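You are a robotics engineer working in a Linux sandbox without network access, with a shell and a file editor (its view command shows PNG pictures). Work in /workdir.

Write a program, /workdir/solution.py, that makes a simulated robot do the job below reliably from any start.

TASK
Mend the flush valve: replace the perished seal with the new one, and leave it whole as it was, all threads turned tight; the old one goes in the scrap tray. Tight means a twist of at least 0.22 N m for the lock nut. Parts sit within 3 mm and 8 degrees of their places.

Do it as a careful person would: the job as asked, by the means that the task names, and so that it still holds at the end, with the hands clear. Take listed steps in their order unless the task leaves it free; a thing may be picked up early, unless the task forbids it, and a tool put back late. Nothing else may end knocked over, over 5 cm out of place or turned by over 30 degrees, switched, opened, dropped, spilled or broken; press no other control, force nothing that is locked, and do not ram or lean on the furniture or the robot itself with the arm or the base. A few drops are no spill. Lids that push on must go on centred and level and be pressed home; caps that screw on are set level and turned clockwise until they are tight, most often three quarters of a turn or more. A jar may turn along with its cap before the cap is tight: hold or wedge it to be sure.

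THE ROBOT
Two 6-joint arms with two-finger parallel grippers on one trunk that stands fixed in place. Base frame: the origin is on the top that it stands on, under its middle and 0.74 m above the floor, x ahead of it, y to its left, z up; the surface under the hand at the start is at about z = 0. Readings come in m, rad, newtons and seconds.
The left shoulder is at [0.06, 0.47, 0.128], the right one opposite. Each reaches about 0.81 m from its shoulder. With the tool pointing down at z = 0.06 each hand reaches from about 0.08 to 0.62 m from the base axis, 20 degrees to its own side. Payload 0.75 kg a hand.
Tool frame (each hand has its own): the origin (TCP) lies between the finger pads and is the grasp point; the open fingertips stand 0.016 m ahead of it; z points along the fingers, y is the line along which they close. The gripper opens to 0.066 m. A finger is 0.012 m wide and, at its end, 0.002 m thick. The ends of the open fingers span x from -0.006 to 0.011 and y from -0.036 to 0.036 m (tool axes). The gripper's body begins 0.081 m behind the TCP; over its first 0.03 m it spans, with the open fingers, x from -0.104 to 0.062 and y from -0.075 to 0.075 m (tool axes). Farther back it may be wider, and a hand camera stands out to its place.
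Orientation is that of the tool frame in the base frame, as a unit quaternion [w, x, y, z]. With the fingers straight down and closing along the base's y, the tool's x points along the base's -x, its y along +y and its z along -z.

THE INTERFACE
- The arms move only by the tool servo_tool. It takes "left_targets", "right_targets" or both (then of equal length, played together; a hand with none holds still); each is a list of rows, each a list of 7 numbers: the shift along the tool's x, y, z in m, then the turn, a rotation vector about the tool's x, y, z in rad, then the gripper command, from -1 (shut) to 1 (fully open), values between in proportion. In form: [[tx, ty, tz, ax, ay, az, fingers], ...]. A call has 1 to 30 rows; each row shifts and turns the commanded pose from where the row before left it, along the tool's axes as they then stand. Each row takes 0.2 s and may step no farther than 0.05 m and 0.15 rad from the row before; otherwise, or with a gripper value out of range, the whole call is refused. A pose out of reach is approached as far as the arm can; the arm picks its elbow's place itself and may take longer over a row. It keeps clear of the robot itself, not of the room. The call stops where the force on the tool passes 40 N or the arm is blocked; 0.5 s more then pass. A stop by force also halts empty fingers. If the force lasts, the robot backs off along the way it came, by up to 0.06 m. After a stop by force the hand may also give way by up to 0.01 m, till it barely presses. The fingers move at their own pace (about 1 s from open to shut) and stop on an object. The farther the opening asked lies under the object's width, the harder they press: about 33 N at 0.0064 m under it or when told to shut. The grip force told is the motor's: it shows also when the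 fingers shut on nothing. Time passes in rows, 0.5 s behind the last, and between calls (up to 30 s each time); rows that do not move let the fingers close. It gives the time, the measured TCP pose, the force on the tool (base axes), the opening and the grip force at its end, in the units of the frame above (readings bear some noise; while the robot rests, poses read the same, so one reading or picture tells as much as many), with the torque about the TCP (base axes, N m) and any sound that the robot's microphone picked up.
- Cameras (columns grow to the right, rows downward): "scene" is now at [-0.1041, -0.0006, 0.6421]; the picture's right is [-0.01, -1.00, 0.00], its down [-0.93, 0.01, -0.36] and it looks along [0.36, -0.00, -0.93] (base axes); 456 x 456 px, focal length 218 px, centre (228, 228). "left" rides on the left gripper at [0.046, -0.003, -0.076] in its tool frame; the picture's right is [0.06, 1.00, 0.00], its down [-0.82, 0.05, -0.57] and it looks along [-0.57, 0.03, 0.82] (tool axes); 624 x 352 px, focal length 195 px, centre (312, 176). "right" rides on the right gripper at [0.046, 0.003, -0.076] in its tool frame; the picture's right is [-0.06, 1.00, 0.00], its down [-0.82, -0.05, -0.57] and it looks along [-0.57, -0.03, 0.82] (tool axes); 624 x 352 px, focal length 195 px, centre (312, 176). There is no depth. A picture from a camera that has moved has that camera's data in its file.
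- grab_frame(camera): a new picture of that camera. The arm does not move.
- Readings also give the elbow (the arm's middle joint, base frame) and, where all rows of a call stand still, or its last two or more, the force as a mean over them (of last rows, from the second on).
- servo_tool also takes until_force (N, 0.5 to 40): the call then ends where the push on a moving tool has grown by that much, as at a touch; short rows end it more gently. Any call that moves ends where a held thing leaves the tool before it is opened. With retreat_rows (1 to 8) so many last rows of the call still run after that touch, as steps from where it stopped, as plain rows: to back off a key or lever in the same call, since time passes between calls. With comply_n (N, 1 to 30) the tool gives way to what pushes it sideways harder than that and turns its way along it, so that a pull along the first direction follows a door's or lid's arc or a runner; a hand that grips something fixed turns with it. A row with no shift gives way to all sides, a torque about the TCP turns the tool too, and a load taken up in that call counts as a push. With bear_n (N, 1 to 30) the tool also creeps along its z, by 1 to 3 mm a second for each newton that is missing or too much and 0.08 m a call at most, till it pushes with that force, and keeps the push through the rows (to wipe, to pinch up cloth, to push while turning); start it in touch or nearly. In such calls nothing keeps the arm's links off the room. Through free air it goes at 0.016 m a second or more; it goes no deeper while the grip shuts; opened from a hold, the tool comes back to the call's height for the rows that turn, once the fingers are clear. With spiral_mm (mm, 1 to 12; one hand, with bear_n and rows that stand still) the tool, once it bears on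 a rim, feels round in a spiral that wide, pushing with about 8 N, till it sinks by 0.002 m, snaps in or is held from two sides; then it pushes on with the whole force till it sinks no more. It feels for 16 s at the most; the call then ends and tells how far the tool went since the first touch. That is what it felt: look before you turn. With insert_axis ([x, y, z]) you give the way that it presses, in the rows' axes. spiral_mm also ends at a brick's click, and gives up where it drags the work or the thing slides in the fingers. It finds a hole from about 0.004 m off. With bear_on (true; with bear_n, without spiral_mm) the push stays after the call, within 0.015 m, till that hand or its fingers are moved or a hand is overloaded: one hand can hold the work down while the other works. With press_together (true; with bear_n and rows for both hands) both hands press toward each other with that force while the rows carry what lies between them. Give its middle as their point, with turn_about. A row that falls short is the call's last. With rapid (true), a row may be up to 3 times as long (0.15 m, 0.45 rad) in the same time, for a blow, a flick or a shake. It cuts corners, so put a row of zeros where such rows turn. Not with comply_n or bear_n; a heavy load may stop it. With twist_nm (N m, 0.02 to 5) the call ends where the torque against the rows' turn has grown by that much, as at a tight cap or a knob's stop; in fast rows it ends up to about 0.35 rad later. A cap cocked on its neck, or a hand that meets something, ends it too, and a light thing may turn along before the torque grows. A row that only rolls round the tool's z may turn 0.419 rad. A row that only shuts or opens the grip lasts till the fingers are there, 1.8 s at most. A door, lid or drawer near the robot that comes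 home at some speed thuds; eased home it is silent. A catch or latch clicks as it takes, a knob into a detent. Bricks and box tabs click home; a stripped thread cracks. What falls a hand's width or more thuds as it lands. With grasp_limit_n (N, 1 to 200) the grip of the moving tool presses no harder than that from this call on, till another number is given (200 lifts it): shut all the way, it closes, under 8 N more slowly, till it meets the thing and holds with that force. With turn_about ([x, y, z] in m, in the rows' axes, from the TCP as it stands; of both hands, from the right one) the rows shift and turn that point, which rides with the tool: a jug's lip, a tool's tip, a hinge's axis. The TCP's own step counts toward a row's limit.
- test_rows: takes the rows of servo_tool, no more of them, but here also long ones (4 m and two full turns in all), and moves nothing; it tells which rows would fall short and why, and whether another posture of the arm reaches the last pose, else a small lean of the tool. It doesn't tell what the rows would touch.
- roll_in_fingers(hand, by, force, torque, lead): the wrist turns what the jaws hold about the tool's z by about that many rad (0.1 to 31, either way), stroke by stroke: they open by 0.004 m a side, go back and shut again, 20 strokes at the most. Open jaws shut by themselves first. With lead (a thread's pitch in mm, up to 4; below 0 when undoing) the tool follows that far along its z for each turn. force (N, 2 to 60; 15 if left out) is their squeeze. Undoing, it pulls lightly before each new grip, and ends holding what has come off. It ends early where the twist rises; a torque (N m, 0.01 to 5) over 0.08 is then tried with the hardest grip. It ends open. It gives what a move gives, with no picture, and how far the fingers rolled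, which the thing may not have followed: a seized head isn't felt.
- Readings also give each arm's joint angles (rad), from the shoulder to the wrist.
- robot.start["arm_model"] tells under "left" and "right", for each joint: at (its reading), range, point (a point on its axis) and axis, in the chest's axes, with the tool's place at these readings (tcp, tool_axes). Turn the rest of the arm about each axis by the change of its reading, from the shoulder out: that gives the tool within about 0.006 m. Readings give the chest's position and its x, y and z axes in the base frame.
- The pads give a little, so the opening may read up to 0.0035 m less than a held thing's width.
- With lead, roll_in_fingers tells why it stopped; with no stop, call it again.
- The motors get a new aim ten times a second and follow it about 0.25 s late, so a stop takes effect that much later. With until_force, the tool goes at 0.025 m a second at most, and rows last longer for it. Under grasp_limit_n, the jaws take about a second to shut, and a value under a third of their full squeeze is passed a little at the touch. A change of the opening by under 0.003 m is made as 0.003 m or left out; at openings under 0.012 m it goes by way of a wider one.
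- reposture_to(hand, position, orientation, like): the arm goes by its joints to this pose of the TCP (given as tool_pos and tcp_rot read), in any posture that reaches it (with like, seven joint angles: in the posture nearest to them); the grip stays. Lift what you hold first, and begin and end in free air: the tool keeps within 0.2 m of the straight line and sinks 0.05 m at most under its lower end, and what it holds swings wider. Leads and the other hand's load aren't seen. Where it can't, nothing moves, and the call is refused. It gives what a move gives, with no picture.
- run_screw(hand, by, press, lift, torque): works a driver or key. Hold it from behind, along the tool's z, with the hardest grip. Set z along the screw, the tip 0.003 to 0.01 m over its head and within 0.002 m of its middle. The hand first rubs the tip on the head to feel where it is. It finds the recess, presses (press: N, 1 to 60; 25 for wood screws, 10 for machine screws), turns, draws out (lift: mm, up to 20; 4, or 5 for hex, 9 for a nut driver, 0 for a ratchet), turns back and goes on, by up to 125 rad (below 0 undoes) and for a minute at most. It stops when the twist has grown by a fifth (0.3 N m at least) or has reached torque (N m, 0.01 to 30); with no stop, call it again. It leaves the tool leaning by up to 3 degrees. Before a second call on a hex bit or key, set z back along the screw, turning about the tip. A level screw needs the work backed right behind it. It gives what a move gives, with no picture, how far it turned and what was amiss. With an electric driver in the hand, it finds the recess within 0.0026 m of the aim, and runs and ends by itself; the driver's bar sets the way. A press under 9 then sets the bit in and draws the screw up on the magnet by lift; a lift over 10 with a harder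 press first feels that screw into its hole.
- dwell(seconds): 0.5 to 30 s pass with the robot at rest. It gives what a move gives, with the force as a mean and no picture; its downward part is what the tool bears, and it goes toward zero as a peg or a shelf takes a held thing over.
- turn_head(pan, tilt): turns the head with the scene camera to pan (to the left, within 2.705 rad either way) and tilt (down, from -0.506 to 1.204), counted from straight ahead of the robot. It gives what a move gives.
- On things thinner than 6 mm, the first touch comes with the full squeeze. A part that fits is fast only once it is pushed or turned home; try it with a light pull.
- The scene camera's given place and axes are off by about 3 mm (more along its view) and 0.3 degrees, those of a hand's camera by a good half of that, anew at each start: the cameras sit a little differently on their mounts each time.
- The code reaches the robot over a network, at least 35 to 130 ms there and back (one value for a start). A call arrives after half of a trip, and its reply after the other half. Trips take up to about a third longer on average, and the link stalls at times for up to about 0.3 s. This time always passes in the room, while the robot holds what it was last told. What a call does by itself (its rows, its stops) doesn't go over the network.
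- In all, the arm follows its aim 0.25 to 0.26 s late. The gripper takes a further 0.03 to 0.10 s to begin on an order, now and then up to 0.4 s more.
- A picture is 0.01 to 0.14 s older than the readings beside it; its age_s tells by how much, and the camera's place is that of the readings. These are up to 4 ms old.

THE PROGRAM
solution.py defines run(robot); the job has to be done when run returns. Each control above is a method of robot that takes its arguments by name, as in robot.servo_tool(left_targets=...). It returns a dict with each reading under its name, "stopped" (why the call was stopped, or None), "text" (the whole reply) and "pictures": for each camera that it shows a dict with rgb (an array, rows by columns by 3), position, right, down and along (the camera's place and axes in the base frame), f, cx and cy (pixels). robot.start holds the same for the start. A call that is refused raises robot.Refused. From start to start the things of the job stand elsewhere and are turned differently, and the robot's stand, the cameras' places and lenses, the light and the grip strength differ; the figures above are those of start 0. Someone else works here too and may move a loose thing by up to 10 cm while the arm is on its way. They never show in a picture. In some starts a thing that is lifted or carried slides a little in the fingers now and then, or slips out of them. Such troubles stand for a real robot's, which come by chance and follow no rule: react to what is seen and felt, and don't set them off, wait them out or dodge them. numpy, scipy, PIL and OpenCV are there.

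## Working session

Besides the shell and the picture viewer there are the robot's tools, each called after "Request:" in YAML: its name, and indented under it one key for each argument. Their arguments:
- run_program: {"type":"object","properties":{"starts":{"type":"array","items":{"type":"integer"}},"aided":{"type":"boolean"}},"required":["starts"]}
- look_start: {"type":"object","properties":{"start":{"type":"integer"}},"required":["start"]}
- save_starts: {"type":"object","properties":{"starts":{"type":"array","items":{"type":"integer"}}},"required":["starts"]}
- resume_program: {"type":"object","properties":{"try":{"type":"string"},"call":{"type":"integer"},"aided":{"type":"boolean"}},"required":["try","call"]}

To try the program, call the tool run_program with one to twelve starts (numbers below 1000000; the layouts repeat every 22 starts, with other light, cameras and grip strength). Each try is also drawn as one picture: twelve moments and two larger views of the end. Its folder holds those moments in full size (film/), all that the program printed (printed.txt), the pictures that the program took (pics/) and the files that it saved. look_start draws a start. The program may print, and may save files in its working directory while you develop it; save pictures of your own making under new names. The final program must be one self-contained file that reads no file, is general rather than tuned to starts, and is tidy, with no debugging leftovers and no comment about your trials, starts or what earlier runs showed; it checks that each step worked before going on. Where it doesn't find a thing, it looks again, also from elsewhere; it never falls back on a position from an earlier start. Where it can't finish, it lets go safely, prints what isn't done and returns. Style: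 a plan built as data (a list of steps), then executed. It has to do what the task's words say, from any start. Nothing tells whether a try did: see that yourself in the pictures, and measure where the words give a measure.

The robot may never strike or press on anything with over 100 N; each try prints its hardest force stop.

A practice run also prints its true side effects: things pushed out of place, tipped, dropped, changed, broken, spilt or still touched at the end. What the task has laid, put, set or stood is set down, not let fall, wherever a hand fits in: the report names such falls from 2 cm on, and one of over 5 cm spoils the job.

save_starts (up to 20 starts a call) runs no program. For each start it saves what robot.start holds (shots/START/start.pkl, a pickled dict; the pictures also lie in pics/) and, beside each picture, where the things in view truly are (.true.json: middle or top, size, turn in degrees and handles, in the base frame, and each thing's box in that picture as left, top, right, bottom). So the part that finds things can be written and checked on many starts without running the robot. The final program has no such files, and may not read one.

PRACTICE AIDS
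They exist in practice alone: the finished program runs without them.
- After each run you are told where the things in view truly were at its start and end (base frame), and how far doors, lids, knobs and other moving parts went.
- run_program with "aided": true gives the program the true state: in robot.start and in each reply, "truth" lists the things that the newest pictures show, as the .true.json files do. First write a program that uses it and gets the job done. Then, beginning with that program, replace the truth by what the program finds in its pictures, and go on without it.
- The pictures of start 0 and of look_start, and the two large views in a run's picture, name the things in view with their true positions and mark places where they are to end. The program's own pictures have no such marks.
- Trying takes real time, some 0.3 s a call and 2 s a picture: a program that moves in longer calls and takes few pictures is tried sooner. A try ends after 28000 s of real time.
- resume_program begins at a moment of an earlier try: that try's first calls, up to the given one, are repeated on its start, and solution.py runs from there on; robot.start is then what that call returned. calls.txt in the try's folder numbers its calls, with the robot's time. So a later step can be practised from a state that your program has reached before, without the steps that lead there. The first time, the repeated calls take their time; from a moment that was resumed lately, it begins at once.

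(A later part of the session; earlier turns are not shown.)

```bash
cd /workdir; cat src/a_head.py src/b_shapes.py src/b_sizes.py
```

```text
"""Mends a flush valve: strips it down, swaps the seal, builds it up again and tightens the nut.

Everything is located by fitting the outlines of the known parts to the camera pictures. The
same fits teach a Kalman filter how far each arm truly is from its joint readings.
"""
from collections import namedtuple
from contextlib import suppress

import cv2
import numpy as np
from scipy.linalg import block_diag
from scipy.ndimage import gaussian_filter1d
from scipy.spatial.transform import Rotation

cv2.setNumThreads(1)
MM = 1e-3
DEG = np.pi / 180
UP = np.array([0.0, 0.0, 1.0])


# ---------------------------------------------------------------- geometry

def turn(vector):
    return cv2.Rodrigues(np.asarray(vector, float))[0]


def turn_of(matrix):
    return Rotation.from_matrix(matrix).as_rotvec()


def norm(vector):
    return float(np.linalg.norm(vector))


def flat(point):
    return np.array([point[0], point[1], 0.0])


def bearing(vector):
    return float(np.arctan2(vector[1], vector[0]))


def wrap(angle):
    return (angle + np.pi) % (2 * np.pi) - np.pi


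def toward(heading):
    return np.array([np.cos(heading), np.sin(heading), 0.0])


def squared_up(matrix):
    u, _, vt = np.linalg.svd(np.array(matrix, float))
    return u @ vt


def cross_matrix(v):
    return np.array([[0, -v[2], v[1]], [v[2], 0, -v[0]], [-v[1], v[0], 0]])


def lever(arm):
    """Carries a small (shift, turn) about one point over to the point that lies `arm` from it."""
    return np.block([[np.eye(3), -cross_matrix(arm)], [np.zeros((3, 3)), np.eye(3)]])


def carried(cov, arm):
    return lever(arm) @ cov @ lever(arm).T


def spread(shift, rise, tilt, spin):
    """Covariance of a pose from its sideways, upward, tilting and spinning deviations."""
    return np.diag(np.array([shift, shift, rise, tilt, tilt, spin]) ** 2) + 1e-12 * np.eye(6)


class Pose:
    """A place p with axes R."""

    def __init__(self, p=(0, 0, 0), R=None):
        self.p = np.array(p, float)
        self.R = np.eye(3) if R is None else np.array(R, float)

    def __matmul__(self, other):
        return Pose(self.p + self.R @ other.p, self.R @ other.R)

    def __add__(self, shift):
        return Pose(self.p + shift, self.R)

    def inverse(self):
        return Pose(-self.R.T @ self.p, self.R.T)

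    def carry(self, points):
        return points @ self.R.T + self.p

    def nudged(self, delta):
        return Pose(self.p + delta[:3], turn(delta[3:]) @ self.R)

    def minus(self, other):
        return np.r_[self.p - other.p, turn_of(self.R @ other.R.T)]

    def lean(self):
        return float(np.arccos(np.clip(self.R[2, 2], -1, 1)))

    def tipping(self):
        """The shortest turn that takes the vertical to the z axis."""
        return turn(self.lean() * toward(bearing(self.R[:, 2]) + np.pi / 2))

    def yaw(self):
        return bearing(self.R[:, 0])


def upright(place, yaw=0.0):
    return Pose(place, turn(yaw * UP))


def hand_axes(heading, tilt=0.0):
    """Fingers down, the camera side facing away from `heading`; a tilt leans that side upward."""
    return turn([0, 0, heading]) @ turn([0, tilt, 0]) @ np.diag([-1.0, 1.0, -1.0])


# ---------------------------------------------------------------- the things of the job

class Shape:
    """An outline in mm above a thing's foot: drums (r, low, high), rims (r, height), lines and studs."""

    def __init__(self, drums=(), rims=(), lines=(), studs=(), play=0.0, pace=4.0):
        self.drums = np.array(drums, float).reshape(-1, 3) * MM
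        self.rims = np.array(rims, float).reshape(-1, 2) * MM
        self.lines = np.array(lines, float).reshape(-1, 2, 3) * MM
        self.studs = np.array(studs, float).reshape(-1, 4) * MM
        self.play, self.pace = play * MM, pace * MM

    def edges(self, eye):
        """The outline from `eye`, as a list of (points, tangents)."""
        found = [stroke(a, b, self.pace) for a, b in self.lines] + [arc(r, z) for r, z in self.rims]
        found += [(arc(r, z)[0] + (x, y, 0), arc(r, z)[1]) for x, y, r, z in self.studs]
        facing, distance = bearing(eye), norm(eye[:2])
        for r, low, high in self.drums:
            half = np.arccos(r / max(distance, r))
            near, far = (facing - half, facing + half), (facing + half, facing + 2 * np.pi - half)
            found.append(arc(r, high, *(far if eye[2] > high else near)))
            found.append(arc(r, low, *(far if eye[2] < low else near)))
            for side in near if half else ():
                found.append(stroke(r * toward(side) + low * UP, r * toward(side) + high * UP, self.pace))
        return found


class Screen(Shape):
    """Drums that hide what lies behind them and have no outline of their own."""

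    def edges(self, eye):
        return []


def arc(r, z, first=0.0, last=2 * np.pi):
    count = int((last - first) * (4 + 250 * r))
    a = first + (last - first) * (np.arange(count) + 0.5) / max(count, 1)
    return np.c_[r * np.cos(a), r * np.sin(a), z + 0 * a], np.c_[-np.sin(a), np.cos(a), 0 * a]


def stroke(a, b, pace):
    along = np.linspace(0, 1, int(norm(b - a) / pace) + 2)[1:-1, None]
    return a + along * (b - a), np.tile((b - a) / norm(b - a), (len(along), 1))


def rectangle(x, y, z, cut):
    return ([[(s * x, cut - y, z), (s * x, y - cut, z)] for s in (-1, 1)]
            + [[(cut - x, s * y, z), (x - cut, s * y, z)] for s in (-1, 1)])


SHAPES = {
    'stand': Shape([(40, 13.8, 31.5), (6, 56, 166.2), (3.8, 168, 187)], [(3.15, 188)], rectangle(60.1, 74.4, 13.2, 5),
                   [(x, y, 3.3, 15.6) for x in (-40.4, 40.4) for y in (-50.6, 50.6)]),
    'tray': Shape(lines=rectangle(65, 50, 27.5, 14)),
    'old seal': Shape([(28.8, 0.5, 4)], [(6.4, 4.6)], play=0.5),
    'new seal': Shape([(28.8, 0.5, 4)], [(6.4, 4.6)], play=0.5),
    'tube': Shape([(27.4, 0, 2.5), (13.7, 1, 98.8)], [(6.8, 99.8)], play=0.5),
    'cage': Shape([(35.9, 1.5, 47.3), (24, 44, 79)], [(14.5, 79.8)], play=0.6),
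    'float': Shape([(28, 1.9, 22.1)], [(14.55, 22.2)], play=0.8),
    'head': Shape([(23, 0, 18.9)], [(4.5, 19)], play=0.7),
    'nut': Shape([(16.1, 0.9, 13.4)], [(4.6, 14)], play=0.1),
}

# Hue and its tolerance in degrees, range of saturation, range of brightness beside the table's.
# Where the saturation may be zero, nearly white pixels count whatever their hue.
COLOURS = {
    'table': (110, 42, 0.06, 0.31, 0.25, 1.5),
    'stand': (212, 30, 0.06, 0.80, 0.30, 1.25),
    'tray': (52, 14, 0.28, 1.00, 0.90, 9.0),
    'old seal': (42, 30, 0.10, 0.58, 0.20, 0.85),
    'new seal': (9, 14, 0.40, 1.00, 0.60, 9.0),
    'tube': (40, 35, 0.00, 0.36, 0.55, 9.0),
    'cage': (0, 75, 0.00, 0.24, 0.60, 9.0),
    'float': (210, 18, 0.33, 1.00, 0.50, 9.0),
    'head': (130, 18, 0.25, 1.00, 0.45, 9.0),
    'nut': (0, 180, 0.00, 0.14, 0.10, 0.85),
}

# The width under the fingers and the height; how far above the foot the TCP takes it from above, and
# the fingertips take it at a slant; the height of the foot when the part is home, and the heights of
# the foot where its bore can catch on the way there.
Part = namedtuple('Part', 'width height grip waist seat gates')
PARTS = {
    'old seal': Part(0.058, 0.0045, 0.0150, 0.0022, 0.0563, (0.188, 0.167)),
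    'new seal': Part(0.058, 0.0045, 0.0150, 0.0022, 0.0563, (0.188, 0.167)),
    'tube': Part(0.027, 0.100, 0.089, 0.080, 0.0608, (0.188,)),
    'cage': Part(0.048, 0.080, 0.083, 0.068, 0.034, (0.114,)),
    'float': Part(0.056, 0.024, 0.021, 0.012, 0.114, (0.161,)),
    'head': Part(0.046, 0.020, 0.020, 0.010, 0.153, (0.188,)),
    'nut': Part(0.032, 0.014, 0.0195, 0.007, 0.173, (0.188,)),
}
ROD_TOP = 0.188
PITCH = 0.00125
PEG_SHOULDER = 0.0243
TRAY_FLOOR = 0.003
```

```bash
cd /workdir; cat src/c_fit.py src/d_find.py src/e_belief.py
```

```text
# ---------------------------------------------------------------- fitting outlines to a picture

class View:
    """A picture, the pose of its camera and the pixels that something nearer covers."""

    def __init__(self, picture, camera):
        rgb = balanced(picture['rgb'].astype(np.float32) / 255)
        self.lab = cv2.GaussianBlur(cv2.cvtColor(np.minimum(0.62 * rgb, 1), cv2.COLOR_RGB2Lab), (0, 0), 0.6)
        self.hsv = cv2.cvtColor(rgb, cv2.COLOR_RGB2HSV)
        self.f = picture['f']
        self.centre = np.array([picture['cx'], picture['cy']]) - 0.5
        self.camera = camera
        self.covered = np.zeros(rgb.shape[:2], np.uint8)

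    def depth(self, points):
        return (points - self.camera.p) @ self.camera.R[:, 2]

    def pixels(self, points):
        c = (points - self.camera.p) @ self.camera.R
        return c[..., :2] / np.maximum(c[..., 2:], 1e-3) * self.f + self.centre

    def cover(self, points, margin=3):
        """Marks the convex hull of these points as hiding what lies behind."""
        hull = cv2.convexHull(np.clip(self.pixels(points), -5000, 5000).round().astype(np.int32))
        cv2.fillConvexPoly(self.covered, hull, 1)
        cv2.polylines(self.covered, [hull], True, 1, 2 * margin)

    def cover_part(self, shape, pose):
        for r, low, high in shape.drums:
            self.cover(pose.carry(np.vstack([arc(r, low)[0], arc(r, high)[0]])))

    def shows(self, points):
        uv = self.pixels(points)
        height, width = self.covered.shape
        inside = (self.depth(points) > 0.02) & (uv > 3).all(-1) & (uv < (width - 4, height - 4)).all(-1)
        u, v = uv[inside].round().astype(int).T
        inside[inside] = self.covered[v, u] == 0
        return inside

    def sample(self, uv):
        uv = uv.astype(np.float32)
        return cv2.remap(self.lab, uv[..., 0], uv[..., 1], cv2.INTER_CUBIC, borderMode=cv2.BORDER_REPLICATE)


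def balanced(rgb):
    """A picture with its exposure and colour cast set by the green of the table, whose brightness becomes 1."""
    hue, saturation, value = cv2.split(cv2.cvtColor(rgb, cv2.COLOR_RGB2HSV))
    table = (abs(hue - 118) < 45) & (abs(saturation - 0.2) < 0.1) & (value > 0.4 * np.percentile(value, 85))
    scale = (0.87, 1.0, 0.835) / np.median(rgb[table], axis=0) if table.sum() > 500 else 1.6
    return (rgb * scale).astype(np.float32)


def camera_pose(picture):
    return Pose(picture['position'], squared_up([picture['right'], picture['down'], picture['along']]).T)


def behind(points, eye, drums, skin=0.0007):
    """Which points lie within or behind one of these drums, which share the z axis."""
    ray = eye - points
    rise = np.where(abs(ray[:, 2]) < 1e-9, 1e-9, ray[:, 2])
    nearest = -(points[:, :2] * ray[:, :2]).sum(1) / np.maximum((ray[:, :2] ** 2).sum(1), 1e-12)
    hidden = np.zeros(len(points), bool)
    for r, low, high in drums:
        a, b = (low - points[:, 2]) / rise, (high - skin - points[:, 2]) / rise
        first, last = np.maximum(np.minimum(a, b), 0), np.minimum(np.maximum(a, b), 1)
        closest = points[:, :2] + np.clip(nearest, first, last)[:, None] * ray[:, :2]
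        hidden |= (first < last) & (np.linalg.norm(closest, axis=1) < r - skin)
    return hidden


class Outline:
    """The edge points that a view should show of a stack of (shape, height), and how they move."""

    def __init__(self, view, stack, pose):
        eye = pose.R.T @ (view.camera.p - pose.p)
        edges = [(points + z * UP, tangents, k) for k, (shape, z) in enumerate(stack)
                 for points, tangents in shape.edges(eye - z * UP)]
        local, tangents = (np.vstack([edge[i] for edge in edges]) for i in (0, 1))
        edge_of = np.repeat(np.arange(len(edges)), [len(edge[0]) for edge in edges])
        drums = np.vstack([shape.drums + (0, z, z) for shape, z in stack])
        points = pose.carry(local)
        keep = view.shows(points) & ~behind(local, eye, drums)
        points, tangents = points[keep], tangents[keep] @ pose.R.T
        self.view, self.count, self.edge = view, len(points), edge_of[keep]
        self.piece = np.array([edge[2] for edge in edges])[self.edge]
        self.uv = view.pixels(points)
        along = view.pixels(points + 1e-4 * tangents) - self.uv
        self.along = along / (np.linalg.norm(along, axis=1, keepdims=True) + 1e-12)
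        self.normal = self.along[:, ::-1] * (1, -1)
        slant = -(self.normal * (self.uv - view.centre)).sum(1) / view.f
        pull = np.c_[self.normal, slant] @ view.camera.R.T * (view.f / view.depth(points))[:, None]
        self.slope = np.c_[pull, np.cross(points - pose.p, pull)]

    def contrast(self, reach):
        """The colour gradient across each point, every half pixel out to `reach`."""
        offsets = np.arange(-reach - 1, reach + 1.01, 0.5)
        line = self.uv[:, None] + offsets[:, None] * self.normal[:, None]
        profile = sum(self.view.sample(line + k * self.along[:, None]) for k in (-1, 0, 1)) / 3
        return offsets[1:-1], np.linalg.norm(profile[:, 2:] - profile[:, :-2], axis=2)

    def candidates(self, reach):
        """Offset and strength of the three strongest edges across each point."""
        offsets, g = self.contrast(reach)
        left, middle, right = g[:, :-2], g[:, 1:-1], g[:, 2:]
        strength = np.where((middle >= left) & (middle > right) & (middle > 2.5), middle, 0)
        places = offsets[1:-1] + 0.25 * (left - right) / np.minimum(left - 2 * middle + right, -1e-6)
        best = np.argsort(-strength, axis=1)[:, :3]
        return np.take_along_axis(places, best, 1), np.take_along_axis(strength, best, 1)


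def rough_fit(view, stack, pose, prior):
    """A cross-entropy search, within the prior, for the pose that puts most points on edges."""
    outline = Outline(view, stack, pose)
    if outline.count < 12:
        return pose
    play = np.sqrt(((outline.slope @ prior) * outline.slope).sum(1))
    reach = int(np.clip(3 * np.percentile(play, 90), 4, 36))
    offsets, g = outline.contrast(reach)
    g = np.minimum(g, 12)
    weight = np.linalg.inv(prior)
    random = np.random.default_rng(0)
    mean, cov = np.zeros(6), prior
    for blur in (4, 3, 3, 2, 2, 1.5, 1):
        smooth = gaussian_filter1d(g, blur, axis=1)
        tries = random.multivariate_normal(mean, cov, 900, check_valid='ignore')
        index = np.clip(((tries @ outline.slope.T - offsets[0]) * 2).round().astype(int), 0, len(offsets) - 1)
        score = smooth[np.arange(outline.count), index].mean(1) - 0.03 * ((tries @ weight) * tries).sum(1)
        elite = tries[np.argsort(-score)[:45]]
        mean, cov = elite.mean(0), np.cov(elite.T) * 1.3
    return pose.nudged(mean)


class Fit:
    """The pose of a stack in a view, given a guess and its covariance.

    Beside the pose it solves for each loose part's play and for a small bias of each edge, so
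    that `cov` is honest. `overall` is the share of the outline that was found, `sharpness` the same
    with faint edges counting less, and `evidence` a sum for comparing different outlines.
    """

    def __init__(self, view, stack, guess, prior, seed=None):
        start = (guess, prior) if seed is None else (guess.nudged(seed), prior / 6)
        self.pose, self.cov = rough_fit(view, stack, *start), prior
        for gate in (3.0, 2.0, 1.5):
            outline = Outline(view, stack, self.pose)
            if outline.count < 20:
                self.overall = self.sharpness = self.evidence = 0.0
                break
            self.improve(outline, stack, guess, prior, gate)
        self.delta = self.pose.minus(guess)
        self.surprise = float(self.delta @ np.linalg.solve(prior, self.delta))

    def improve(self, outline, stack, guess, prior, gate):
        columns, deviations = [outline.slope], []
        for k, (shape, _) in enumerate(stack):
            columns.append(outline.slope[:, :2] * (outline.piece == k)[:, None])
            deviations += [shape.play * (k > 0) + 1e-6] * 2
        edges = np.unique(outline.edge)
        slope = np.hstack(columns + [outline.edge[:, None] == edges])
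        stiffness = block_diag(np.linalg.inv(prior), np.diag(1 / np.r_[deviations, np.full(len(edges), 0.3)] ** 2))
        spent = np.r_[self.pose.minus(guess), np.zeros(len(stiffness) - 6)]
        places, strengths = outline.candidates(gate + 2)
        rows, step = np.arange(outline.count), np.zeros(len(stiffness))
        for _ in range(6):
            misses = places - (slope @ step)[:, None]
            pick = np.argmax(np.sqrt(strengths) * np.exp(-2 * np.minimum(abs(misses) / gate, 5) ** 2), 1)
            miss, strength = misses[rows, pick], strengths[rows, pick]
            weight = np.minimum(strength / 10, 1) * np.maximum(1 - (miss / gate) ** 2, 0) ** 2 / 0.5 ** 2
            cov = np.linalg.inv(slope.T @ (slope * weight[:, None]) + stiffness)
            step = step + cov @ (slope.T @ (weight * miss) - stiffness @ (spent + step))
        found = (abs(miss) < 1) & (strength > 0)
        self.pose, self.cov, self.overall = self.pose.nudged(step[:6]), cov[:6, :6], found.mean()
        self.shifts = step[6:6 + 2 * len(stack)].reshape(-1, 2)
        self.sharpness = (found * np.minimum(strength / 20, 1)).mean()
        self.evidence = outline.count * (self.overall - 0.67)
        self.debug = (outline, miss + (slope @ step) - outline.slope @ step[:6], strength, found, step)


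def wide_fit(view, stack, guess, prior):
    """The best of the fits from starting points all over a wide prior."""
    seeds = np.random.default_rng(0).multivariate_normal(np.zeros(6), 1.5 * prior, 24, check_valid='ignore')
    return max((Fit(view, stack, guess, prior, seed) for seed in (None, *seeds)),
               key=lambda fit: fit.sharpness - 0.003 * fit.surprise)


# ---------------------------------------------------------------- finding things by their colour

CELL = 0.004
CELLS = np.stack(np.broadcast_arrays(*np.mgrid[-0.05:0.62:CELL, -0.70:0.70:CELL], 0.0), -1)
SHOULDERS = {'right': np.array([0.06, -0.47, 0.0]), 'left': np.array([0.06, 0.47, 0.0])}
MAST = (-0.015, 0.0, 0.05, 1.0)


def distances(place):
    """How far each cell of the table is from this place."""
    return np.linalg.norm(CELLS - flat(place), axis=2)


def coloured(view, name):
    """The pixels that have this thing's colour."""
    hue, saturation, value = cv2.split(view.hsv)
    middle, tolerance, pale, deep, dark, bright = COLOURS[name]
    tinted = (abs((hue - middle + 180) % 360 - 180) <= tolerance) | (pale == 0) & (saturation < 0.09)
    return (tinted & (saturation >= pale) & (saturation <= deep) & (value >= dark) & (value <= bright)
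            & (view.covered == 0))


def tinted(view, name, pose):
    """Whether the picture has a part's colour where it would show the part at this pose."""
    shape = SHAPES[name]
    points = pose.carry(arc((shape.drums[-1, 0] + shape.rims[0, 0]) / 2, PARTS[name].waist)[0])
    u, v = view.pixels(points[view.shows(points)]).round().astype(int).T
    return len(u) > 0 and coloured(view, name)[v, u].mean() > 0.3


def chart(view, name, height):
    """For each cell of the table, whether the view shows this thing's colour at that height over it."""
    points = CELLS + height * UP
    uv = view.pixels(points).astype(np.float32)
    seen = cv2.remap(coloured(view, name).astype(np.float32), uv[..., 0], uv[..., 1], cv2.INTER_LINEAR)
    return seen * (view.depth(points) > 0.02)


def patches(view, name, radius, height):
    """The likeliest places on the table of a patch of this thing's colour and size."""
    reach = int(1.6 * radius / CELL) + 1
    distance = np.hypot(*np.mgrid[-reach:reach + 1, -reach:reach + 1]) * CELL
    disc, ring = distance <= radius, (distance > 1.15 * radius) & (distance <= 1.6 * radius)
    score, table = (cv2.filter2D(chart(view, colour, height), -1, kernel, borderType=cv2.BORDER_CONSTANT)
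                    for colour, kernel in ((name, disc / disc.sum() - 0.7 * ring / ring.sum()),
                                           ('table', ring / ring.sum())))
    score[(table < 0.1) | (distances(MAST) < 0.06) | (np.minimum(*map(distances, SHOULDERS.values())) < 0.115)] = 0
    places = []
    while score.max() > 0.2 and len(places) < 6:
        places.append(CELLS[np.unravel_index(score.argmax(), score.shape)])
        score[distances(places[-1]) < 1.6 * radius] = 0
    return places


def elbow_room(view):
    """For each cell, how far it is from anything that isn't bare table."""
    bare = cv2.medianBlur((chart(view, 'table', 0.0) > 0.4).astype(np.uint8), 3)
    return cv2.distanceTransform(bare, cv2.DIST_L2, 5) * CELL


# ---------------------------------------------------------------- what is believed

class Belief:
    """One Kalman filter over named blocks of six small errors: those of the arms and of the things."""

    def __init__(self):
        self.blocks, self.mean, self.cov = {}, np.zeros(0), np.zeros((0, 0))

    def __getitem__(self, name):
        return self.mean[self.blocks[name]]

    def reset(self, name, cov, mean=0.0):
        if name not in self.blocks:
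            self.blocks[name] = slice(len(self.mean), len(self.mean) + 6)
            self.mean, self.cov = np.pad(self.mean, (0, 6)), np.pad(self.cov, (0, 6))
        self.loosen(name, cov, keep=0.0)
        self.mean[self.blocks[name]] = mean

    def loosen(self, name, cov, keep=1.0):
        block = self.blocks[name]
        self.mean[block] *= keep
        self.cov[block] *= keep
        self.cov[:, block] *= keep
        self.cov[block, block] += cov

    def stacked(self, slopes):
        matrix = np.zeros((6, len(self.mean)))
        for name, slope in slopes.items():
            matrix[:, self.blocks[name]] = slope
        return matrix

    def doubt(self, slopes):
        """The covariance of a pose that depends on the blocks with these slopes."""
        matrix = self.stacked(slopes)
        return matrix @ self.cov @ matrix.T

    def learn(self, slopes, prior, fit):
        gain = self.cov @ self.stacked(slopes).T @ np.linalg.inv(prior)
        self.mean += gain @ fit.delta
        self.cov += gain @ (fit.cov - prior) @ gain.T
        self.cov = (self.cov + self.cov.T) / 2
```

```bash
cd /workdir; cat src/f_arm.py
```

```text
# ---------------------------------------------------------------- the arms

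JOINTS = [0, 1, 3, 4, 5, 6]
DEAD_BAND = np.array([5.5, 9.0, 8.5, 2.0, 3.5, 5.0]) / 1000
OPEN = 0.066

# One finger in mm, from its inner face: the edges that the hand's camera sees, and its hull.
FINGER_EDGES = np.array([
    [(8.37, 3.11, 13.81), (17.41, 22.13, -30.51)], [(9.08, 0.15, 15.73), (2.1, 0.01, 15.52)],
    [(-2.17, 0.22, 13.55), (-24.49, 6.31, -47.93)], [(12.27, 8.26, -45.89), (19.29, 9.42, -53.59)],
    [(16.62, 9.1, -55.04), (2.11, 8.53, -55.34)], [(6.8, 4.07, -25.52), (8.1, 8.52, -41.64)]])
FINGER_HULL = np.array([(9, 0, 16), (8, 3, 15), (-3, 0, 15), (-25, 6, -48), (8, 4, -25), (18, 23, -30),
                        (20, 9, -54), (22, 45, -45), (-25, 45, -60)])
FINGERTIP = np.array([(10, 0, 15.5), (0.5, 0, 15.5), (-2.5, 0, 13.5)])

# Balls (x, y, z, radius) in mm that enclose a finger and the rest of the hand.
FINGER_BALLS = np.array([(4, 2, 9, 7), (1, 6, -8, 11), (-2, 12, -30, 18), (0, 22, -58, 26)])
HAND_BALLS = np.array([(-80, 0, -125, 29), (-40, 0, -110, 29), (0, -48, -105, 27), (0, 0, -108, 27),
                       (0, 48, -105, 27), (44, 0, -95, 19), (0, 0, -155, 40)])


class Trouble(Exception):
    """An attempt went wrong."""


def both_fingers(points, width):
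    """Points of one finger, in mm, set out on both fingers at this opening."""
    right = np.array(points, float)
    right[..., 1] += width / 2 / MM
    left = right.copy()
    left[..., 1] *= -1
    return np.concatenate([right, left])


def headroom(tool):
    """How far the hand's body is above the table."""
    return (tool.carry(HAND_BALLS[:, :3] * MM)[:, 2] - HAND_BALLS[:, 3] * MM).min()


class Chain:
    """The kinematics of one arm."""

    def __init__(self, start, hand):
        model, chest = start['arm_model'][hand], np.array(start['chest position'])
        self.at, self.range, points, axes = (np.array(model[key])[JOINTS] for key in ('at', 'range', 'point', 'axis'))
        self.points, self.axes = points + chest, axes / np.linalg.norm(axes, axis=1, keepdims=True)
        self.tool = Pose(model['tcp'] + chest, squared_up(model['tool_axes']).T)
        self.roll_sense = np.sign(self.axes[5] @ self.tool.R[:, 2])

    def forward(self, q):
        """The tool's pose, its Jacobian and a point on each joint."""
        link, axes, points = Pose(), np.zeros((6, 3)), np.zeros((6, 3))
        for j, (axis, point) in enumerate(zip(self.axes, self.points)):
            axes[j], points[j] = link.R @ axis, link.carry(point)
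            swing = turn(axis * (q[j] - self.at[j]))
            link = link @ Pose(point - swing @ point, swing)
        tool = link @ self.tool
        return tool, np.vstack([np.cross(axes, tool.p - points).T, axes.T]), points

    def inverse(self, pose, q):
        for _ in range(30):
            tool, jacobian, _ = self.forward(q)
            miss = pose.minus(tool)
            if norm(miss) < 2e-5:
                return q
            step = np.linalg.solve(jacobian.T @ jacobian + 1e-5 * np.eye(6), jacobian.T @ miss)
            q = q + step * min(1, 0.3 / abs(step).max())
        raise Trouble('a pose is out of reach')

    def radial(self, point):
        return bearing(point - self.points[0])

    def posture(self, pose):
        """The joint angles for a pose, with the elbow up and the wrist bent down."""
        q = np.array([self.axes[0, 2] * self.radial(pose.p), 0.3, 1.4, 0, 1.4, 0])
        q[5] = self.roll_sense * bearing(self.forward(q)[0].R.T @ pose.R[:, 0])
        q = self.inverse(pose, q)
        q[5] = wrap(q[5])
        if (q < self.range[:, 0] + 0.08).any() or (q > self.range[:, 1] - 0.08).any() or q[2] < 0.3 or q[4] < 0.35:
            raise Trouble('a pose is awkward for the arm')
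        return q

    def loads(self, q):
        """Roughly, the torque of the arm's weight on each joint."""
        tool, jacobian, points = self.forward(q)
        weights = [(1, (points[1] + points[2]) / 2, 9.8), (2, (points[2] + points[4]) / 2, 9.8),
                   (5, (points[4] + tool.p) / 2 - 0.01 * tool.R[:, 0], 8.8)]
        return sum((jacobian[3:].T * np.cross(centre - points, -weight * UP)).sum(1) * (np.arange(6) <= last)
                   for last, centre, weight in weights)


class Arm:
    """An arm whose poses are the true ones as far as they are known, and the camera on its hand.

    The joints stick, so each one is aimed past its goal by half of its dead band; `middle` is how
    far the aim lies from a joint when it rests in the middle of that band.
    """

    LOCAL = spread(0.0006, 0.0006, 0.003, 0.003)
    JITTER = spread(0.00015, 0.0002, 0.0015, 0.0015)

    def __init__(self, robot, hand, belief):
        self.robot, self.hand, self.belief = robot, hand, belief
        self.chain, self.opening = Chain(robot.start, hand), OPEN
        self.read(robot.start)
        self.start_afresh()
        self.held = self.span = self.tilt = self.hold = self.usual_hold = self.first_hold = None
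        belief.reset((hand, 'offset'), np.diag([14, 8, 12, 35, 16, 45]) ** 2 / 1e6, [0, 0, 0.01, 0, 0, 0])
        belief.reset((hand, 'flex'), np.diag([1, 1, 2, 6, 4, 2]) ** 2 / 1e6, [0, 0, -0.002, 0, 0.008, 0])
        belief.reset((hand, 'local'), self.LOCAL)
        self.find_mount()

    def start_afresh(self):
        """Counts further rows from where the arm rests, for when its aim isn't known."""
        self.aim, self.command = self.q, self.chain.forward(self.q)[0]
        self.middle, self.fresh = np.zeros(6), True

    def read(self, reply):
        self.q = np.array(reply[self.hand + '_joint angles'])[JOINTS]
        self.force, self.torque = (np.array(reply[self.hand + key]) for key in ('_contact_force', '_ft_torque'))
        self.width, self.squeeze = reply[self.hand + '_grip_width'], reply[self.hand + '_grip_force']

    def twist(self):
        """The torque against a clockwise roll, friction of the wrist included."""
        return -self.torque @ self.chain.forward(self.q)[0].R[:, 2]

    def find_mount(self):
        """Finds where the camera sits on the hand from the fingers' outline in its first picture."""
        start = self.robot.start
        picture, quaternion = start['pictures'][self.hand], start[self.hand + '_tcp_rot']
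        tool = Pose(start[self.hand + '_tool_pos'], Rotation.from_quat(np.roll(quaternion, -1)).as_matrix())
        told = tool.inverse() @ camera_pose(picture)
        fingers = Shape(lines=both_fingers(FINGER_EDGES, self.width), pace=1.5)
        prior = spread(0.002, 0.002, 0.003, 0.003)
        fit = Fit(View(picture, told), [(fingers, 0)], Pose(), carried(prior, -told.p))
        self.camera_seat = fit.pose.inverse() @ told if fit.overall > 0.6 else told
        self.belief.reset((self.hand, 'mount'), spread(0.0004, 0.0007, 0.002, 0.002) if fit.overall > 0.6 else prior)

    # ---- where the hand truly is

    def error(self, q):
        return self.belief[self.hand, 'offset'] + self.belief[self.hand, 'flex'] * self.chain.loads(q)

    def tool(self):
        return self.chain.forward(self.q + self.error(self.q))[0].nudged(self.belief[self.hand, 'local'])

    def mount(self):
        return self.camera_seat.nudged(self.belief[self.hand, 'mount'])

    def camera(self):
        return self.tool() @ self.mount()

    def grip(self):
        """The held thing's pose in the tool frame."""
        return self.mount() @ self.hold

    def load(self):
        """The held thing's pose."""
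        return self.camera() @ self.hold

    def joints(self, pose, near):
        """The readings at which the tool truly has this pose."""
        error = self.error(near)
        true = self.chain.inverse(pose.nudged(-self.belief[self.hand, 'local']), near + error)
        return true - self.error(true - error)

    def slopes(self, point):
        """How this arm's errors displace a thing that its camera sees at `point`."""
        tool, jacobian, _ = self.chain.forward(self.q + self.error(self.q))
        back = -lever(point - tool.p)
        return {(self.hand, 'offset'): back @ jacobian, (self.hand, 'flex'): back @ jacobian * self.chain.loads(self.q),
                (self.hand, 'local'): back,
                (self.hand, 'mount'): -lever(point - self.camera().p) @ block_diag(tool.R, tool.R)}

    def balls(self, q, width):
        """Balls (x, y, z, radius) that enclose the forearm, the hand and what it holds."""
        tool, _, points = self.chain.forward(q)
        hand = np.vstack([HAND_BALLS, both_fingers(FINGER_BALLS, width)]) * MM
        if self.held:
            rim = arc(SHAPES[self.held].drums[0, 0] - 0.006, 0.006)[0][::6]
            hand = np.vstack([hand, np.c_[self.grip().carry(rim), np.full(len(rim), 0.007)]])
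        forearm = np.c_[np.linspace(points[2], points[4], 7), np.full(7, 0.036)]
        return np.vstack([forearm, np.c_[tool.carry(hand[:, :3]), hand[:, 3]]])

    # ---- moving

    def send(self, rows, **options):
        """Plays rows of (shift, turn, opening). Returns why they were stopped, if they were."""
        before = self.q
        rows = [[*map(float, row[:6]), float(np.clip(row[6] / (OPEN / 2) - 1, -1, 1))] for row in rows]
        for first in range(0, len(rows), 30):
            try:
                reply = self.robot.servo_tool(**{self.hand + '_targets': rows[first:first + 30]}, **options)
            except self.robot.Refused as refusal:
                self.start_afresh()
                raise Trouble('a move was refused (%s)' % refusal) from refusal
            self.read(reply)
            if reply['stopped']:
                break
        keep = np.exp(-norm((self.q - before)[:5]) / 0.8)
        self.belief.loosen((self.hand, 'local'), (1 - keep ** 2) * self.LOCAL, keep)
        if reply['stopped'] or 'out of reach' in reply['text'] or abs(self.aim - self.middle - self.q)[:5].max() > 0.08:
            self.start_afresh()
        if self.held and (self.width < self.span - 0.005 or 'left the tool' in reply['text']):
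            name, self.held = self.held, None
            raise Trouble('the %s slipped out of the fingers' % name)
        return reply['stopped']

    def follow(self, goals, touching=False, **options):
        """Moves the joints through these angles, against their friction."""
        rows, at, way, aim = [], self.q, np.zeros(6), self.q + self.middle
        for goal in goals:
            moves = abs(goal - at) > 0.0012
            way, at = np.where(moves, np.sign(goal - at), way), np.where(moves, goal, at)
            aim = np.where(way != 0, goal + self.middle + way * DEAD_BAND, aim)
            start, step = self.command, self.chain.forward(aim)[0].minus(self.command)
            count = int(max(norm(step[:3]) / 0.048, norm(step[3:]) / 0.147)) + 1
            for k in range(1, count + 1):
                pose = start.nudged(step * k / count)
                row = self.command.inverse() @ pose
                rows.append([*row.p, *turn_of(row.R), self.opening])
                self.command = pose
        before, self.aim = self.q, aim
        stopped = self.send(rows, **options)
        was, now, wanted = (self.chain.forward(q)[0].p[2] for q in (before, self.q, goals[-1]))
        arrived = abs(now - wanted) < 0.1 * abs(was - wanted)
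        unloaded = self.fresh and abs(now - was) > 0.015 and abs(self.force[2]) < 6.5
        if not stopped and (not touching or arrived or unloaded):
            self.learn_middle(self.q - before, way)
        return stopped

    def learn_middle(self, travel, way):
        lag = self.aim - self.q
        trust = 0.9 if self.fresh else min(0.4 + 3 * norm(travel), 0.9)
        moved = (abs(travel) > 0.0015) & (way != 0)
        self.middle = self.middle + trust * moved * (lag - way * DEAD_BAND - self.middle)
        self.middle = np.clip(self.middle, lag - DEAD_BAND - 0.003, lag + DEAD_BAND + 0.003)
        self.fresh = self.fresh and not moved[1:3].all()

    def move(self, *poses, pace=0.03, touching=False, **options):
        """Takes the tool in straight lines through these poses, by `pace` in each row at most."""
        goals, here, q = [], self.tool(), self.q
        for pose in poses:
            way = pose.minus(here)
            count = int(max(norm(way[:3]) / pace, norm(way[3:]) / 0.13)) + 1
            for k in range(1, count + 1):
                q = self.joints(here.nudged(way * k / count), q)
                goals.append(q)
            here = pose
        return self.follow(goals, touching, **options)

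    def settle(self, goal, tip=(0, 0, 0), within=0.0006):
        """Corrects until the point `tip` of the tool lies where the goal has it; the wrist does the fine work."""
        for count in range(6):
            tool = self.tool()
            point = tool.carry(np.array(tip))
            miss = goal.carry(np.array(tip)) - point
            level = abs(miss[2]) < 0.0018 and norm(goal.minus(tool)[3:5]) < 0.016
            if level and norm(miss[:2]) < within + 0.00015 * count:
                return
            if level and norm(miss[:2]) < 0.0018:
                wrist = (lever(point - tool.p) @ self.chain.forward(self.q)[1])[:2, 3:5]
                step = np.linalg.solve(wrist.T @ wrist + 1e-3 * np.eye(2), wrist.T @ miss[:2])
                self.follow([self.q + np.r_[0, 0, 0, step, 0]])
            else:
                self.move(goal)

    def press(self, depth):
        """Aims this far below where the tool rests, which pushes with about 2 N for each mm."""
        return self.move(self.tool() + -depth * UP, touching=True)

    def relax(self):
        self.follow([self.q])

    def roll_angle(self):
        return self.chain.roll_sense * self.q[5]

    def roll(self, angle, pace=0.41, **options):
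        """Turns the hand about the tool's z; above zero is clockwise, seen from the wrist."""
        count = int(abs(angle) / pace) + 1
        self.aim = self.aim + np.r_[np.zeros(5), self.chain.roll_sense * angle]
        self.command = self.command @ Pose(R=turn(angle * UP))
        return self.send([[0, 0, 0, 0, 0, angle / count, self.opening]] * count, **options)

    def set_opening(self, opening):
        self.opening = min(opening, OPEN)
        self.send([[0, 0, 0, 0, 0, 0, self.opening]])

    def take(self, name, pose, tilt=0.0, hardest=False):
        """Shuts the fingers on a part that lies at this pose, the hand being tilted so far from its axis."""
        width = PARTS[name].width
        self.set_opening(0.0 if hardest else width - 0.010)
        if self.squeeze < 10 or not -0.0055 < self.width - width < 0.003:
            self.set_opening(width + 0.016)
            raise Trouble('the fingers missed the %s' % name)
        grip = self.tool().inverse() @ pose
        grip.p[1] -= grip.carry(PARTS[name].waist * UP)[1]
        self.held, self.span, self.tilt = name, self.width, tilt
        self.hold = self.usual_hold = self.first_hold = self.mount().inverse() @ grip

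    def askew(self):
        """Whether the held part has slid or swung in the fingers by more than can be made up for."""
        change = self.first_hold.inverse() @ self.hold
        return norm(change.p) > 0.008 or change.lean() > 8 * DEG

    def let_go(self):
        name, self.held = self.held, None
        if name:
            self.set_opening(PARTS[name].width + 0.014)

    # ---- looking

    def look(self, screens=()):
        """A view from the hand with the fingers and their load marked; the load's pose is measured anew."""
        view = View(self.robot.grab_frame(camera=self.hand)['pictures'][self.hand], self.camera())
        for finger in np.split(both_fingers(FINGER_HULL, self.width) * MM, 2):
            view.cover(self.tool().carry(finger), 2)
        if self.held:
            self.measure_load(view, [(SHAPES[self.held], 0), *screens])
            view.cover_part(SHAPES[self.held], self.load())
        return view

    def measure_load(self, view, stack):
        """Fits the held part where it usually is, or else where it may have slid or swung to."""
        tool, usual = self.tool(), view.camera @ self.usual_hold

        def slack(*deviations):
            axes = block_diag(tool.R, tool.R)
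            return carried(axes @ np.diag(deviations) ** 2 @ axes.T, usual.p - tool.p)

        fit = Fit(view, stack, usual, slack(0.0015, 0.0006, 0.0015, 0.006, 0.025, 0.006))
        if fit.overall < 0.8 or fit.surprise > 8:
            loose = slack(0.0045, 0.0018, 0.0045, 0.012, 0.04, 0.012)
            slid = max((Fit(view, stack, usual + drop * UP, loose) for drop in np.arange(-0.024, 0.007, 0.006)),
                       key=lambda each: each.sharpness)
            swung = wide_fit(view, stack, usual, slack(0.003, 0.001, 0.003, 0.01, 0.25, 0.01))
            rival = swung if swung.overall > slid.overall + 0.12 else slid
            if rival.overall > max(0.75, fit.overall - 0.03):
                fit, self.usual_hold = rival, view.camera.inverse() @ rival.pose
        self.debug = fit
        if fit.overall > 0.7:
            self.hold = view.camera.inverse() @ fit.pose
```

```bash
cd /workdir; cat src/g_bench.py src/z_dev.py
```

```text
# ---------------------------------------------------------------- the things on the table

SETTLED = spread(0.0015, 0.0002, 0.002, 3 * DEG)
SHIFTED = spread(0.005, 0.0002, 0.002, 8 * DEG)
TUMBLED = spread(0.005, 0.005, 4 * DEG, 4 * DEG)
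ARM_BASES = [(x, y, radius, top) for x, y, _ in SHOULDERS.values() for radius, top in ((0.105, 0.02), (0.06, 0.16))]
LOW_THINGS = (0.0, 0.0, 9.0, 0.028)


class Bench:
    """Where the things are. `built` has the height of each part that is on the stand's rod."""

    def __init__(self, belief):
        self.belief, self.anchors, self.fixtures, self.room = belief, {}, list(ARM_BASES), None
        self.built = {name: PARTS[name].seat for name in ('old seal', 'tube', 'cage', 'float', 'head', 'nut')}
        self.play = {}

    def pose(self, name):
        if name in self.built:
            return self.pose('stand') @ Pose(self.built[name] * UP) + np.r_[self.play.get(name, (0, 0)), 0]
        return self.anchors[name].nudged(self.belief[name])

    def lay(self, name, pose, doubt):
        self.forget(name)
        self.anchors[name] = pose
        self.belief.reset(name, doubt)

    def forget(self, name):
        for record in (self.built, self.anchors, self.play):
            record.pop(name, None)

    def stack(self, name):
        return [(SHAPES[name], 0.0)] + [(SHAPES[part], z) for part, z in self.built.items() if name == 'stand']

    def screens(self, name, height):
        """The rest of the valve, as it may hide a part that is at this height on the rod."""
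        return [(Screen(shape.drums / MM), z - height) for shape, z in self.stack('stand') if shape is not SHAPES[name]]

    def sight(self, arm, view, name):
        """Measures a thing in a view from the hand. False if it isn't about where it is believed to be."""
        for moved in (False, True):
            if moved:
                self.belief.loosen(name, SHIFTED)
            guess = self.pose(name)
            slopes = {name: np.eye(6), **arm.slopes(guess.p)}
            prior = self.belief.doubt(slopes) + carried(arm.JITTER, guess.p - arm.tool().p)
            fit = (wide_fit if moved else Fit)(view, self.stack(name), guess, prior)
            if fit.overall > 0.65 and fit.surprise < (60 if moved and fit.overall > 0.85 else 30):
                self.belief.learn(slopes, prior, fit)
                view.camera = arm.camera()
                if name == 'stand':
                    self.play = dict(zip(self.built, fit.shifts[1:]))
                return True
        return False

    def fit_on_rod(self, view, name):
        """The fit of a part near the height where it is believed to be, if the view shows it there."""
        shape = SHAPES[name]
        fit = Fit(view, [(shape, 0.0), *self.screens(name, self.built[name])], self.pose(name),
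                  spread(shape.play + 0.0003, 0.002, 0.006, 0.05))
        return fit if fit.overall > 0.65 and fit.surprise < 50 and tinted(view, name, fit.pose) else None

    def gauge(self, view, name):
        """Measures how high a part is on the rod. False if the view doesn't show it there."""
        fit = self.fit_on_rod(view, name)
        if fit:
            self.built[name] = max(self.built[name] + fit.delta[2], PARTS[name].seat)
        return fit is not None

    def search_rod(self, view, name):
        """Believes a part to be on the rod if the valve's outline fits better with it, at some height, than without."""
        def evidence():
            return Fit(view, self.stack('stand'), self.pose('stand'), spread(0.001, 0.001, 0.003, 0.01)).evidence

        self.forget(name)
        best, found, part = evidence(), None, PARTS[name]
        for height in np.arange(part.seat, part.gates[0] + 0.001, 0.003):
            self.built[name] = height
            if self.gauge(view, name) and evidence() > best:
                best, found = evidence(), self.built[name]
        self.forget(name)
        if found:
            self.built[name] = found

    def standing(self, view, name):
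        """Poses from which to fit a thing that stands level, wherever the view shows its colour."""
        if name not in PARTS:
            steps = (-0.02, 0.0, 0.02) if name == 'stand' else (0.0,)
            around = [(x, y, 0) for x in steps for y in steps]
            return [upright(place + aside, yaw) for place in patches(view, name, 0.06, 0.014)[:2]
                    for aside in around for yaw in np.arange(-90, 90, 22.5) * DEG]
        radius, _, top = SHAPES[name].drums[0]
        yaw = self.pose(name).yaw() if name in self.anchors else 0.0
        return [upright(place + level * UP, yaw) for level in ((0.0, PEG_SHOULDER) if name == 'new seal' else (0.0,))
                for place in patches(view, name, radius, level + top)]

    @staticmethod
    def fallen(view, name):
        """The same, with covariances, for a part that stands on something, leans or lies on its side."""
        radius, _, top = SHAPES[name].drums[0]
        for lean, count, along, rise in ((0.0, 1, top, top + 0.013), (0.3, 6, top, top + 0.008),
                                         (0.7, 8, top, 0.75 * top + 0.65 * radius),
                                         (1.62, 12, PARTS[name].height / 2, 0.85 * radius)):
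            for place in patches(view, name, radius, rise):
                for heading in np.arange(count) * 2 * np.pi / count:
                    axes = turn(lean * toward(heading))
                    yield (Pose(place + rise * UP - along * axes[:, 2], axes),
                           carried(spread(0.35 * radius, 0.005, 0.1, 0.18), -along * axes[:, 2]))

    def search(self, view, name):
        """Looks for a thing all over a view, and believes it to be where it fits best."""
        for other in self.anchors.keys() - {name}:
            for shape, z in self.stack(other):
                view.cover_part(shape, self.pose(other) @ Pose(z * UP))
        finds = []

        def plausible(fit):
            return fit.overall > 0.7 and (name not in PARTS or tinted(view, name, fit.pose))

        for guess in self.standing(view, name):
            fit = Fit(view, self.stack(name), guess, spread(0.008, 0.004, 0.015, 12 * DEG))
            if plausible(fit) and (name not in PARTS or abs(fit.delta[2]) < 0.008):
                level = upright(flat(fit.pose.p) + guess.p[2] * UP, fit.pose.yaw())
                finds.append((fit.sharpness - 0.005 * fit.surprise + 0.1 * (guess.p[2] > 0), level, SHIFTED))
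        for guess, prior in self.fallen(view, name) if name in PARTS else ():
            fit = Fit(view, self.stack(name), guess, prior)
            if plausible(fit):
                finds.append((fit.sharpness - 0.005 * fit.surprise - 0.1, fit.pose, TUMBLED))
        if finds:
            self.lay(name, *max(finds, key=lambda find: find[0])[1:])
        return bool(finds)

    def home(self, name):
        return name in self.built and self.built[name] < PARTS[name].seat + 0.0025

    def posts(self, without=()):
        """Upright cylinders (x, y, radius, top) that enclose the things."""
        posts = list(self.fixtures)
        for name in [*self.anchors, *self.built]:
            if name in without or (name in self.built and ('stand' in without or 'stand' not in self.anchors)):
                continue
            pose = self.pose(name)
            for r, low, high in SHAPES[name].drums:
                for x, y, z in pose.carry(np.outer((low, high), UP)):
                    posts.append((x, y, r, z + r * np.sin(pose.lean()) + 0.002))
            posts += [(*pose.p[:2], norm(line[0, :2]), line[0, 2] + 0.003) for line in SHAPES[name].lines[:1]]
        return posts

    def free_spots(self, cost, room):
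        """Bare places of the table with this much room, those whose cells cost least first."""
        cost = np.where(self.room < room, np.inf, cost - 0.6 * np.minimum(self.room, 0.09))
        for x, y, r, _ in self.posts():
            cost[distances((x, y)) < r + room] = np.inf
        while np.isfinite(cost.min()):
            spot = CELLS[np.unravel_index(cost.argmin(), cost.shape)]
            cost[distances(spot) < 0.03] = np.inf
            yield spot


def clearance(balls, posts):
    posts = np.array(posts)
    aside = np.linalg.norm(balls[:, None, :2] - posts[:, :2], axis=2) - posts[:, 2]
    above = balls[:, None, 2] - posts[:, 3]
    return (np.hypot(np.maximum(aside, 0), np.maximum(above, 0)) - balls[:, 3:]).min()


# ================================================================ development harness (not part of the final program)
import sys, pickle, time, base64, zlib, traceback
np.set_printoptions(precision=1, suppress=True, linewidth=250)
TN = {'nut': 'lock nut', 'head': 'valve head', 'float': 'half-flush float', 'cage': 'valve cage', 'tube': 'lift tube', 'old seal': 'perished seal', 'new seal': 'new seal', 'stand': 'flush valve stand', 'tray': 'scrap tray'}
class Recorder:
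    def __init__(s, robot, first=0):
        s.robot, s.start, s.n, s.log, s.last, s.truth = robot, robot.start, first, [], robot.start, {}
        s.Refused = robot.Refused
    def __getattr__(s, name):
        f = getattr(s.robot, name)
        def call(**kw):
            s.n += 1; r = f(**kw); s.last = r
            s.log.append((name, kw, {k: ({c: {a: b for a, b in p.items() if a != 'rgb'} for c, p in v.items()} if k == 'pictures' else v) for k, v in r.items()}))
            if name == 'grab_frame' and r.get('truth'): s.truth = {t['name']: t for t in r['truth'] if 'centre' in t}
            if r.get('stopped'): say('STOPPED', r['stopped'])
            for h in ('left', 'right'):
                if name == 'servo_tool' and h + '_targets' in kw and r[h + '_grip_force'] < 15 and .033 * (kw[h + '_targets'][-1][6] + 1) < r[h + '_grip_width'] - .006: say('EASED', h, r[h + '_grip_width'], r[h + '_grip_force'])
            for l in r.get('text', '').split('\n'):
                if 'sound' in l or 'hear' in l or 'microphone' in l: say('SOUND', l)
            return r
        return call
REC = None; SNAPS = {}
_print = print
def print(*a):
    if not globals().get('OFFLINE'):
        with open('log.txt', 'a') as f: _print(*a, file=f)
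    if globals().get('OFFLINE') or not str(a[0]).startswith('['): _print(*a)
def say(*a): print('[%d %.0fs]' % (REC.n, REC.last.get('time_s', -1)), *a)
def truth(name):
    t = REC.truth.get(TN[name])
    return '' if t is None else 'T(%d %d %d y%d t%d)' % (*(np.array(t['centre'][:2]) * 1e3).round(), round(t['foot_top_z'][0] * 1e3), t['yaw'], t['tilt'])
LASTFIT = []
_fit = Fit.__init__
def _f(s, *a):
    _fit(s, *a); LASTFIT.append(s); del LASTFIT[:-4]
Fit.__init__ = _f
def fs(f=None): f = f or LASTFIT[-1]; return 'ov%.2f sh%.2f su%.0f n%d' % (f.overall, f.sharpness, f.surprise, f.debug[0].count if hasattr(f, 'debug') else 0)
def ps(p): return '%s y%.0f t%.1f' % (p.p * 1e3, p.yaw() / DEG, p.lean() / DEG)
def hook(cls, name, after, before=None):
    f = getattr(cls, name)
    def g(s, *a, **k):
        b = before(s, *a, **k) if before else None
        r = f(s, *a, **k); after(s, r, b, *a, **k); return r
    setattr(cls, name, g)
hook(Bench, 'sight', lambda s, r, b, arm, view, name: say('  sight', name, r, fs(), 'moved', (s.pose(name).p - arm.tool().p - b) * 1e3, ps(s.pose(name)), truth(name)), lambda s, arm, view, name: s.pose(name).p - arm.tool().p)
hook(Bench, 'search_rod', lambda s, r, b, view, name: say('  search_rod', name, s.built.get(name), truth(name)))
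hook(Bench, 'gauge', lambda s, r, b, view, name: sys._getframe(2).f_code.co_name == 'search_rod' or say('  gauge', name, r, fs(), 'z %.1f -> %.1f' % (b * 1e3, s.built[name] * 1e3), truth(name)), lambda s, view, name: s.built[name])
hook(Bench, 'search', lambda s, r, b, view, name: say('  search', name, r, ps(s.pose(name)) if r else '', truth(name)))
hook(Arm, 'measure_load', lambda s, r, b, view, stack: say('  load', s.held, fs(s.debug), 'grip', s.grip().p * 1e3, s.grip().R[:2, 2] / DEG, ps(s.load()), truth(s.held)))
hook(Arm, 'settle', lambda s, r, b, goal, tip=(0, 0, 0), within=0: say('  settle', REC.n - b[0], 'calls', b[1], '->', (s.tool().carry(np.array(tip)) - goal.carry(np.array(tip))) * 1e3, 'lean', s.tool().minus(goal)[3:] * 1e3), lambda s, goal, tip=(0, 0, 0), within=0: (REC.n, (s.tool().carry(np.array(tip)) - goal.carry(np.array(tip))) * 1e3))
hook(Arm, 'take', lambda s, r, b, name, pose, tilt=0, hardest=0: say('  take', name, 'tilt %.0f' % (tilt / DEG), 'w', s.width, 'gf', s.squeeze, 'F', s.force, 'T', s.torque * 100))
hook(Arm, 'move', lambda s, r, b, *poses, **k: say('  move%s' % ('*' if k.get('touching') else ''), poses[-1].p * 1e3, 'miss', (s.tool().p - poses[-1].p) * 1e3, 'F', s.force, 'foot %.1f' % (s.load().p[2] * 1e3) if s.held else ''))
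hook(Arm, 'roll', lambda s, r, b, angle, **k: say('  roll %.3f' % angle, k, 'got %.3f' % (s.roll_angle() - b), 'F', s.force, 'T', s.torque * 100, 'w', s.width) if s.held else None, lambda s, *a, **k: s.roll_angle())
hook(Arm, 'find_mount', lambda s, r, b: say('mount', s.hand, fs(), s.camera_seat.p * 1e3))
def freeze(o):
    if isinstance(o, (Pose, Belief, Bench, Arm, Chain, Job)): return ('OBJ', type(o).__name__, {k: freeze(v) for k, v in o.__dict__.items() if k not in ('robot', 'arms', 'debug') and not (k == 'belief' and not isinstance(o, Bench))})
    if isinstance(o, dict): return {k: freeze(v) for k, v in o.items()}
    if isinstance(o, np.ndarray) and o.size > 20000: return o.astype(np.float16)
    return o
def thaw(o):
    if isinstance(o, tuple) and len(o) == 3 and isinstance(o[0], str) and o[0] == 'OBJ':
        x = object.__new__(globals()[o[1]]); x.__dict__.update({k: thaw(v) for k, v in o[2].items()}); return x
    if isinstance(o, dict): return {k: thaw(v) for k, v in o.items()}
    if isinstance(o, np.ndarray) and o.dtype == np.float16: return o.astype(np.float32)
    return o
def dump():
    if not globals().get('OFFLINE'): pickle.dump(dict(log=REC.log, snaps=SNAPS, start=REC.start), open('rec.pkl', 'wb'))
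_carry_out, _run, _Job = carry_out, run, Job
def carry_out(job, step):
    index = FULL.index(step)
    SNAPS.setdefault(index, (REC.n, zlib.compress(pickle.dumps(freeze(job))))); dump()
    say('STEP', index, step.aim, 'real %.0f' % (time.time() - T0), 'offsets', job.bench.belief['right', 'offset'] * 1e3)
    if globals().get('BEFORE'): BEFORE(job, index)
    return _carry_out(job, step)
_recover = Job.recover
def _rec(job, name):
    key = 100 + len([k for k in SNAPS if k >= 100]); SNAPS[key] = (REC.n, zlib.compress(pickle.dumps(freeze(job)))); dump()
    say('RECOVER', name, 'snapshot', key); return _recover(job, name)
Job.recover = _rec
FULL = list(PLAN)
def run(robot):
    global REC, T0, Job
    T0 = time.time(); resume = globals().get('RESUME'); first = 0
    REC = Recorder(robot, resume[1] if resume else 0)
    if resume:
        first = resume[0]; job = thaw(pickle.loads(zlib.decompress(base64.b64decode(resume[2])))); job.robot = REC; job.arms = job.right, job.left
        for a in job.arms: a.robot, a.belief = REC, job.bench.belief; a.__dict__.setdefault('tilt', 0.0)
        Job = lambda r: job
    PLAN[:] = FULL[first:globals().get('LAST', 99)]
    try:
        if resume and resume[3]:
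            try: job.recover(PLAN[0].thing)
            except Trouble as t: say('TROUBLE', t)
        _run(REC)
    except Exception: print(traceback.format_exc())
    finally:
        PLAN[:] = FULL; Job = _Job; say('END real %.0f' % (time.time() - T0)); dump()
if globals().get('JOINTLOG'):
    hook(Arm, 'follow', lambda s, r, b, goals, touching=False, **k: say('     follow travel', (goals[-1] - b[0]) * 1e3, 'miss', (s.q - goals[-1]) * 1e3, 'aimed', (s.aim - goals[-1]) * 1e3, 'middle', b[1] * 1e3), lambda s, *a, **k: (s.q, s.middle))
```

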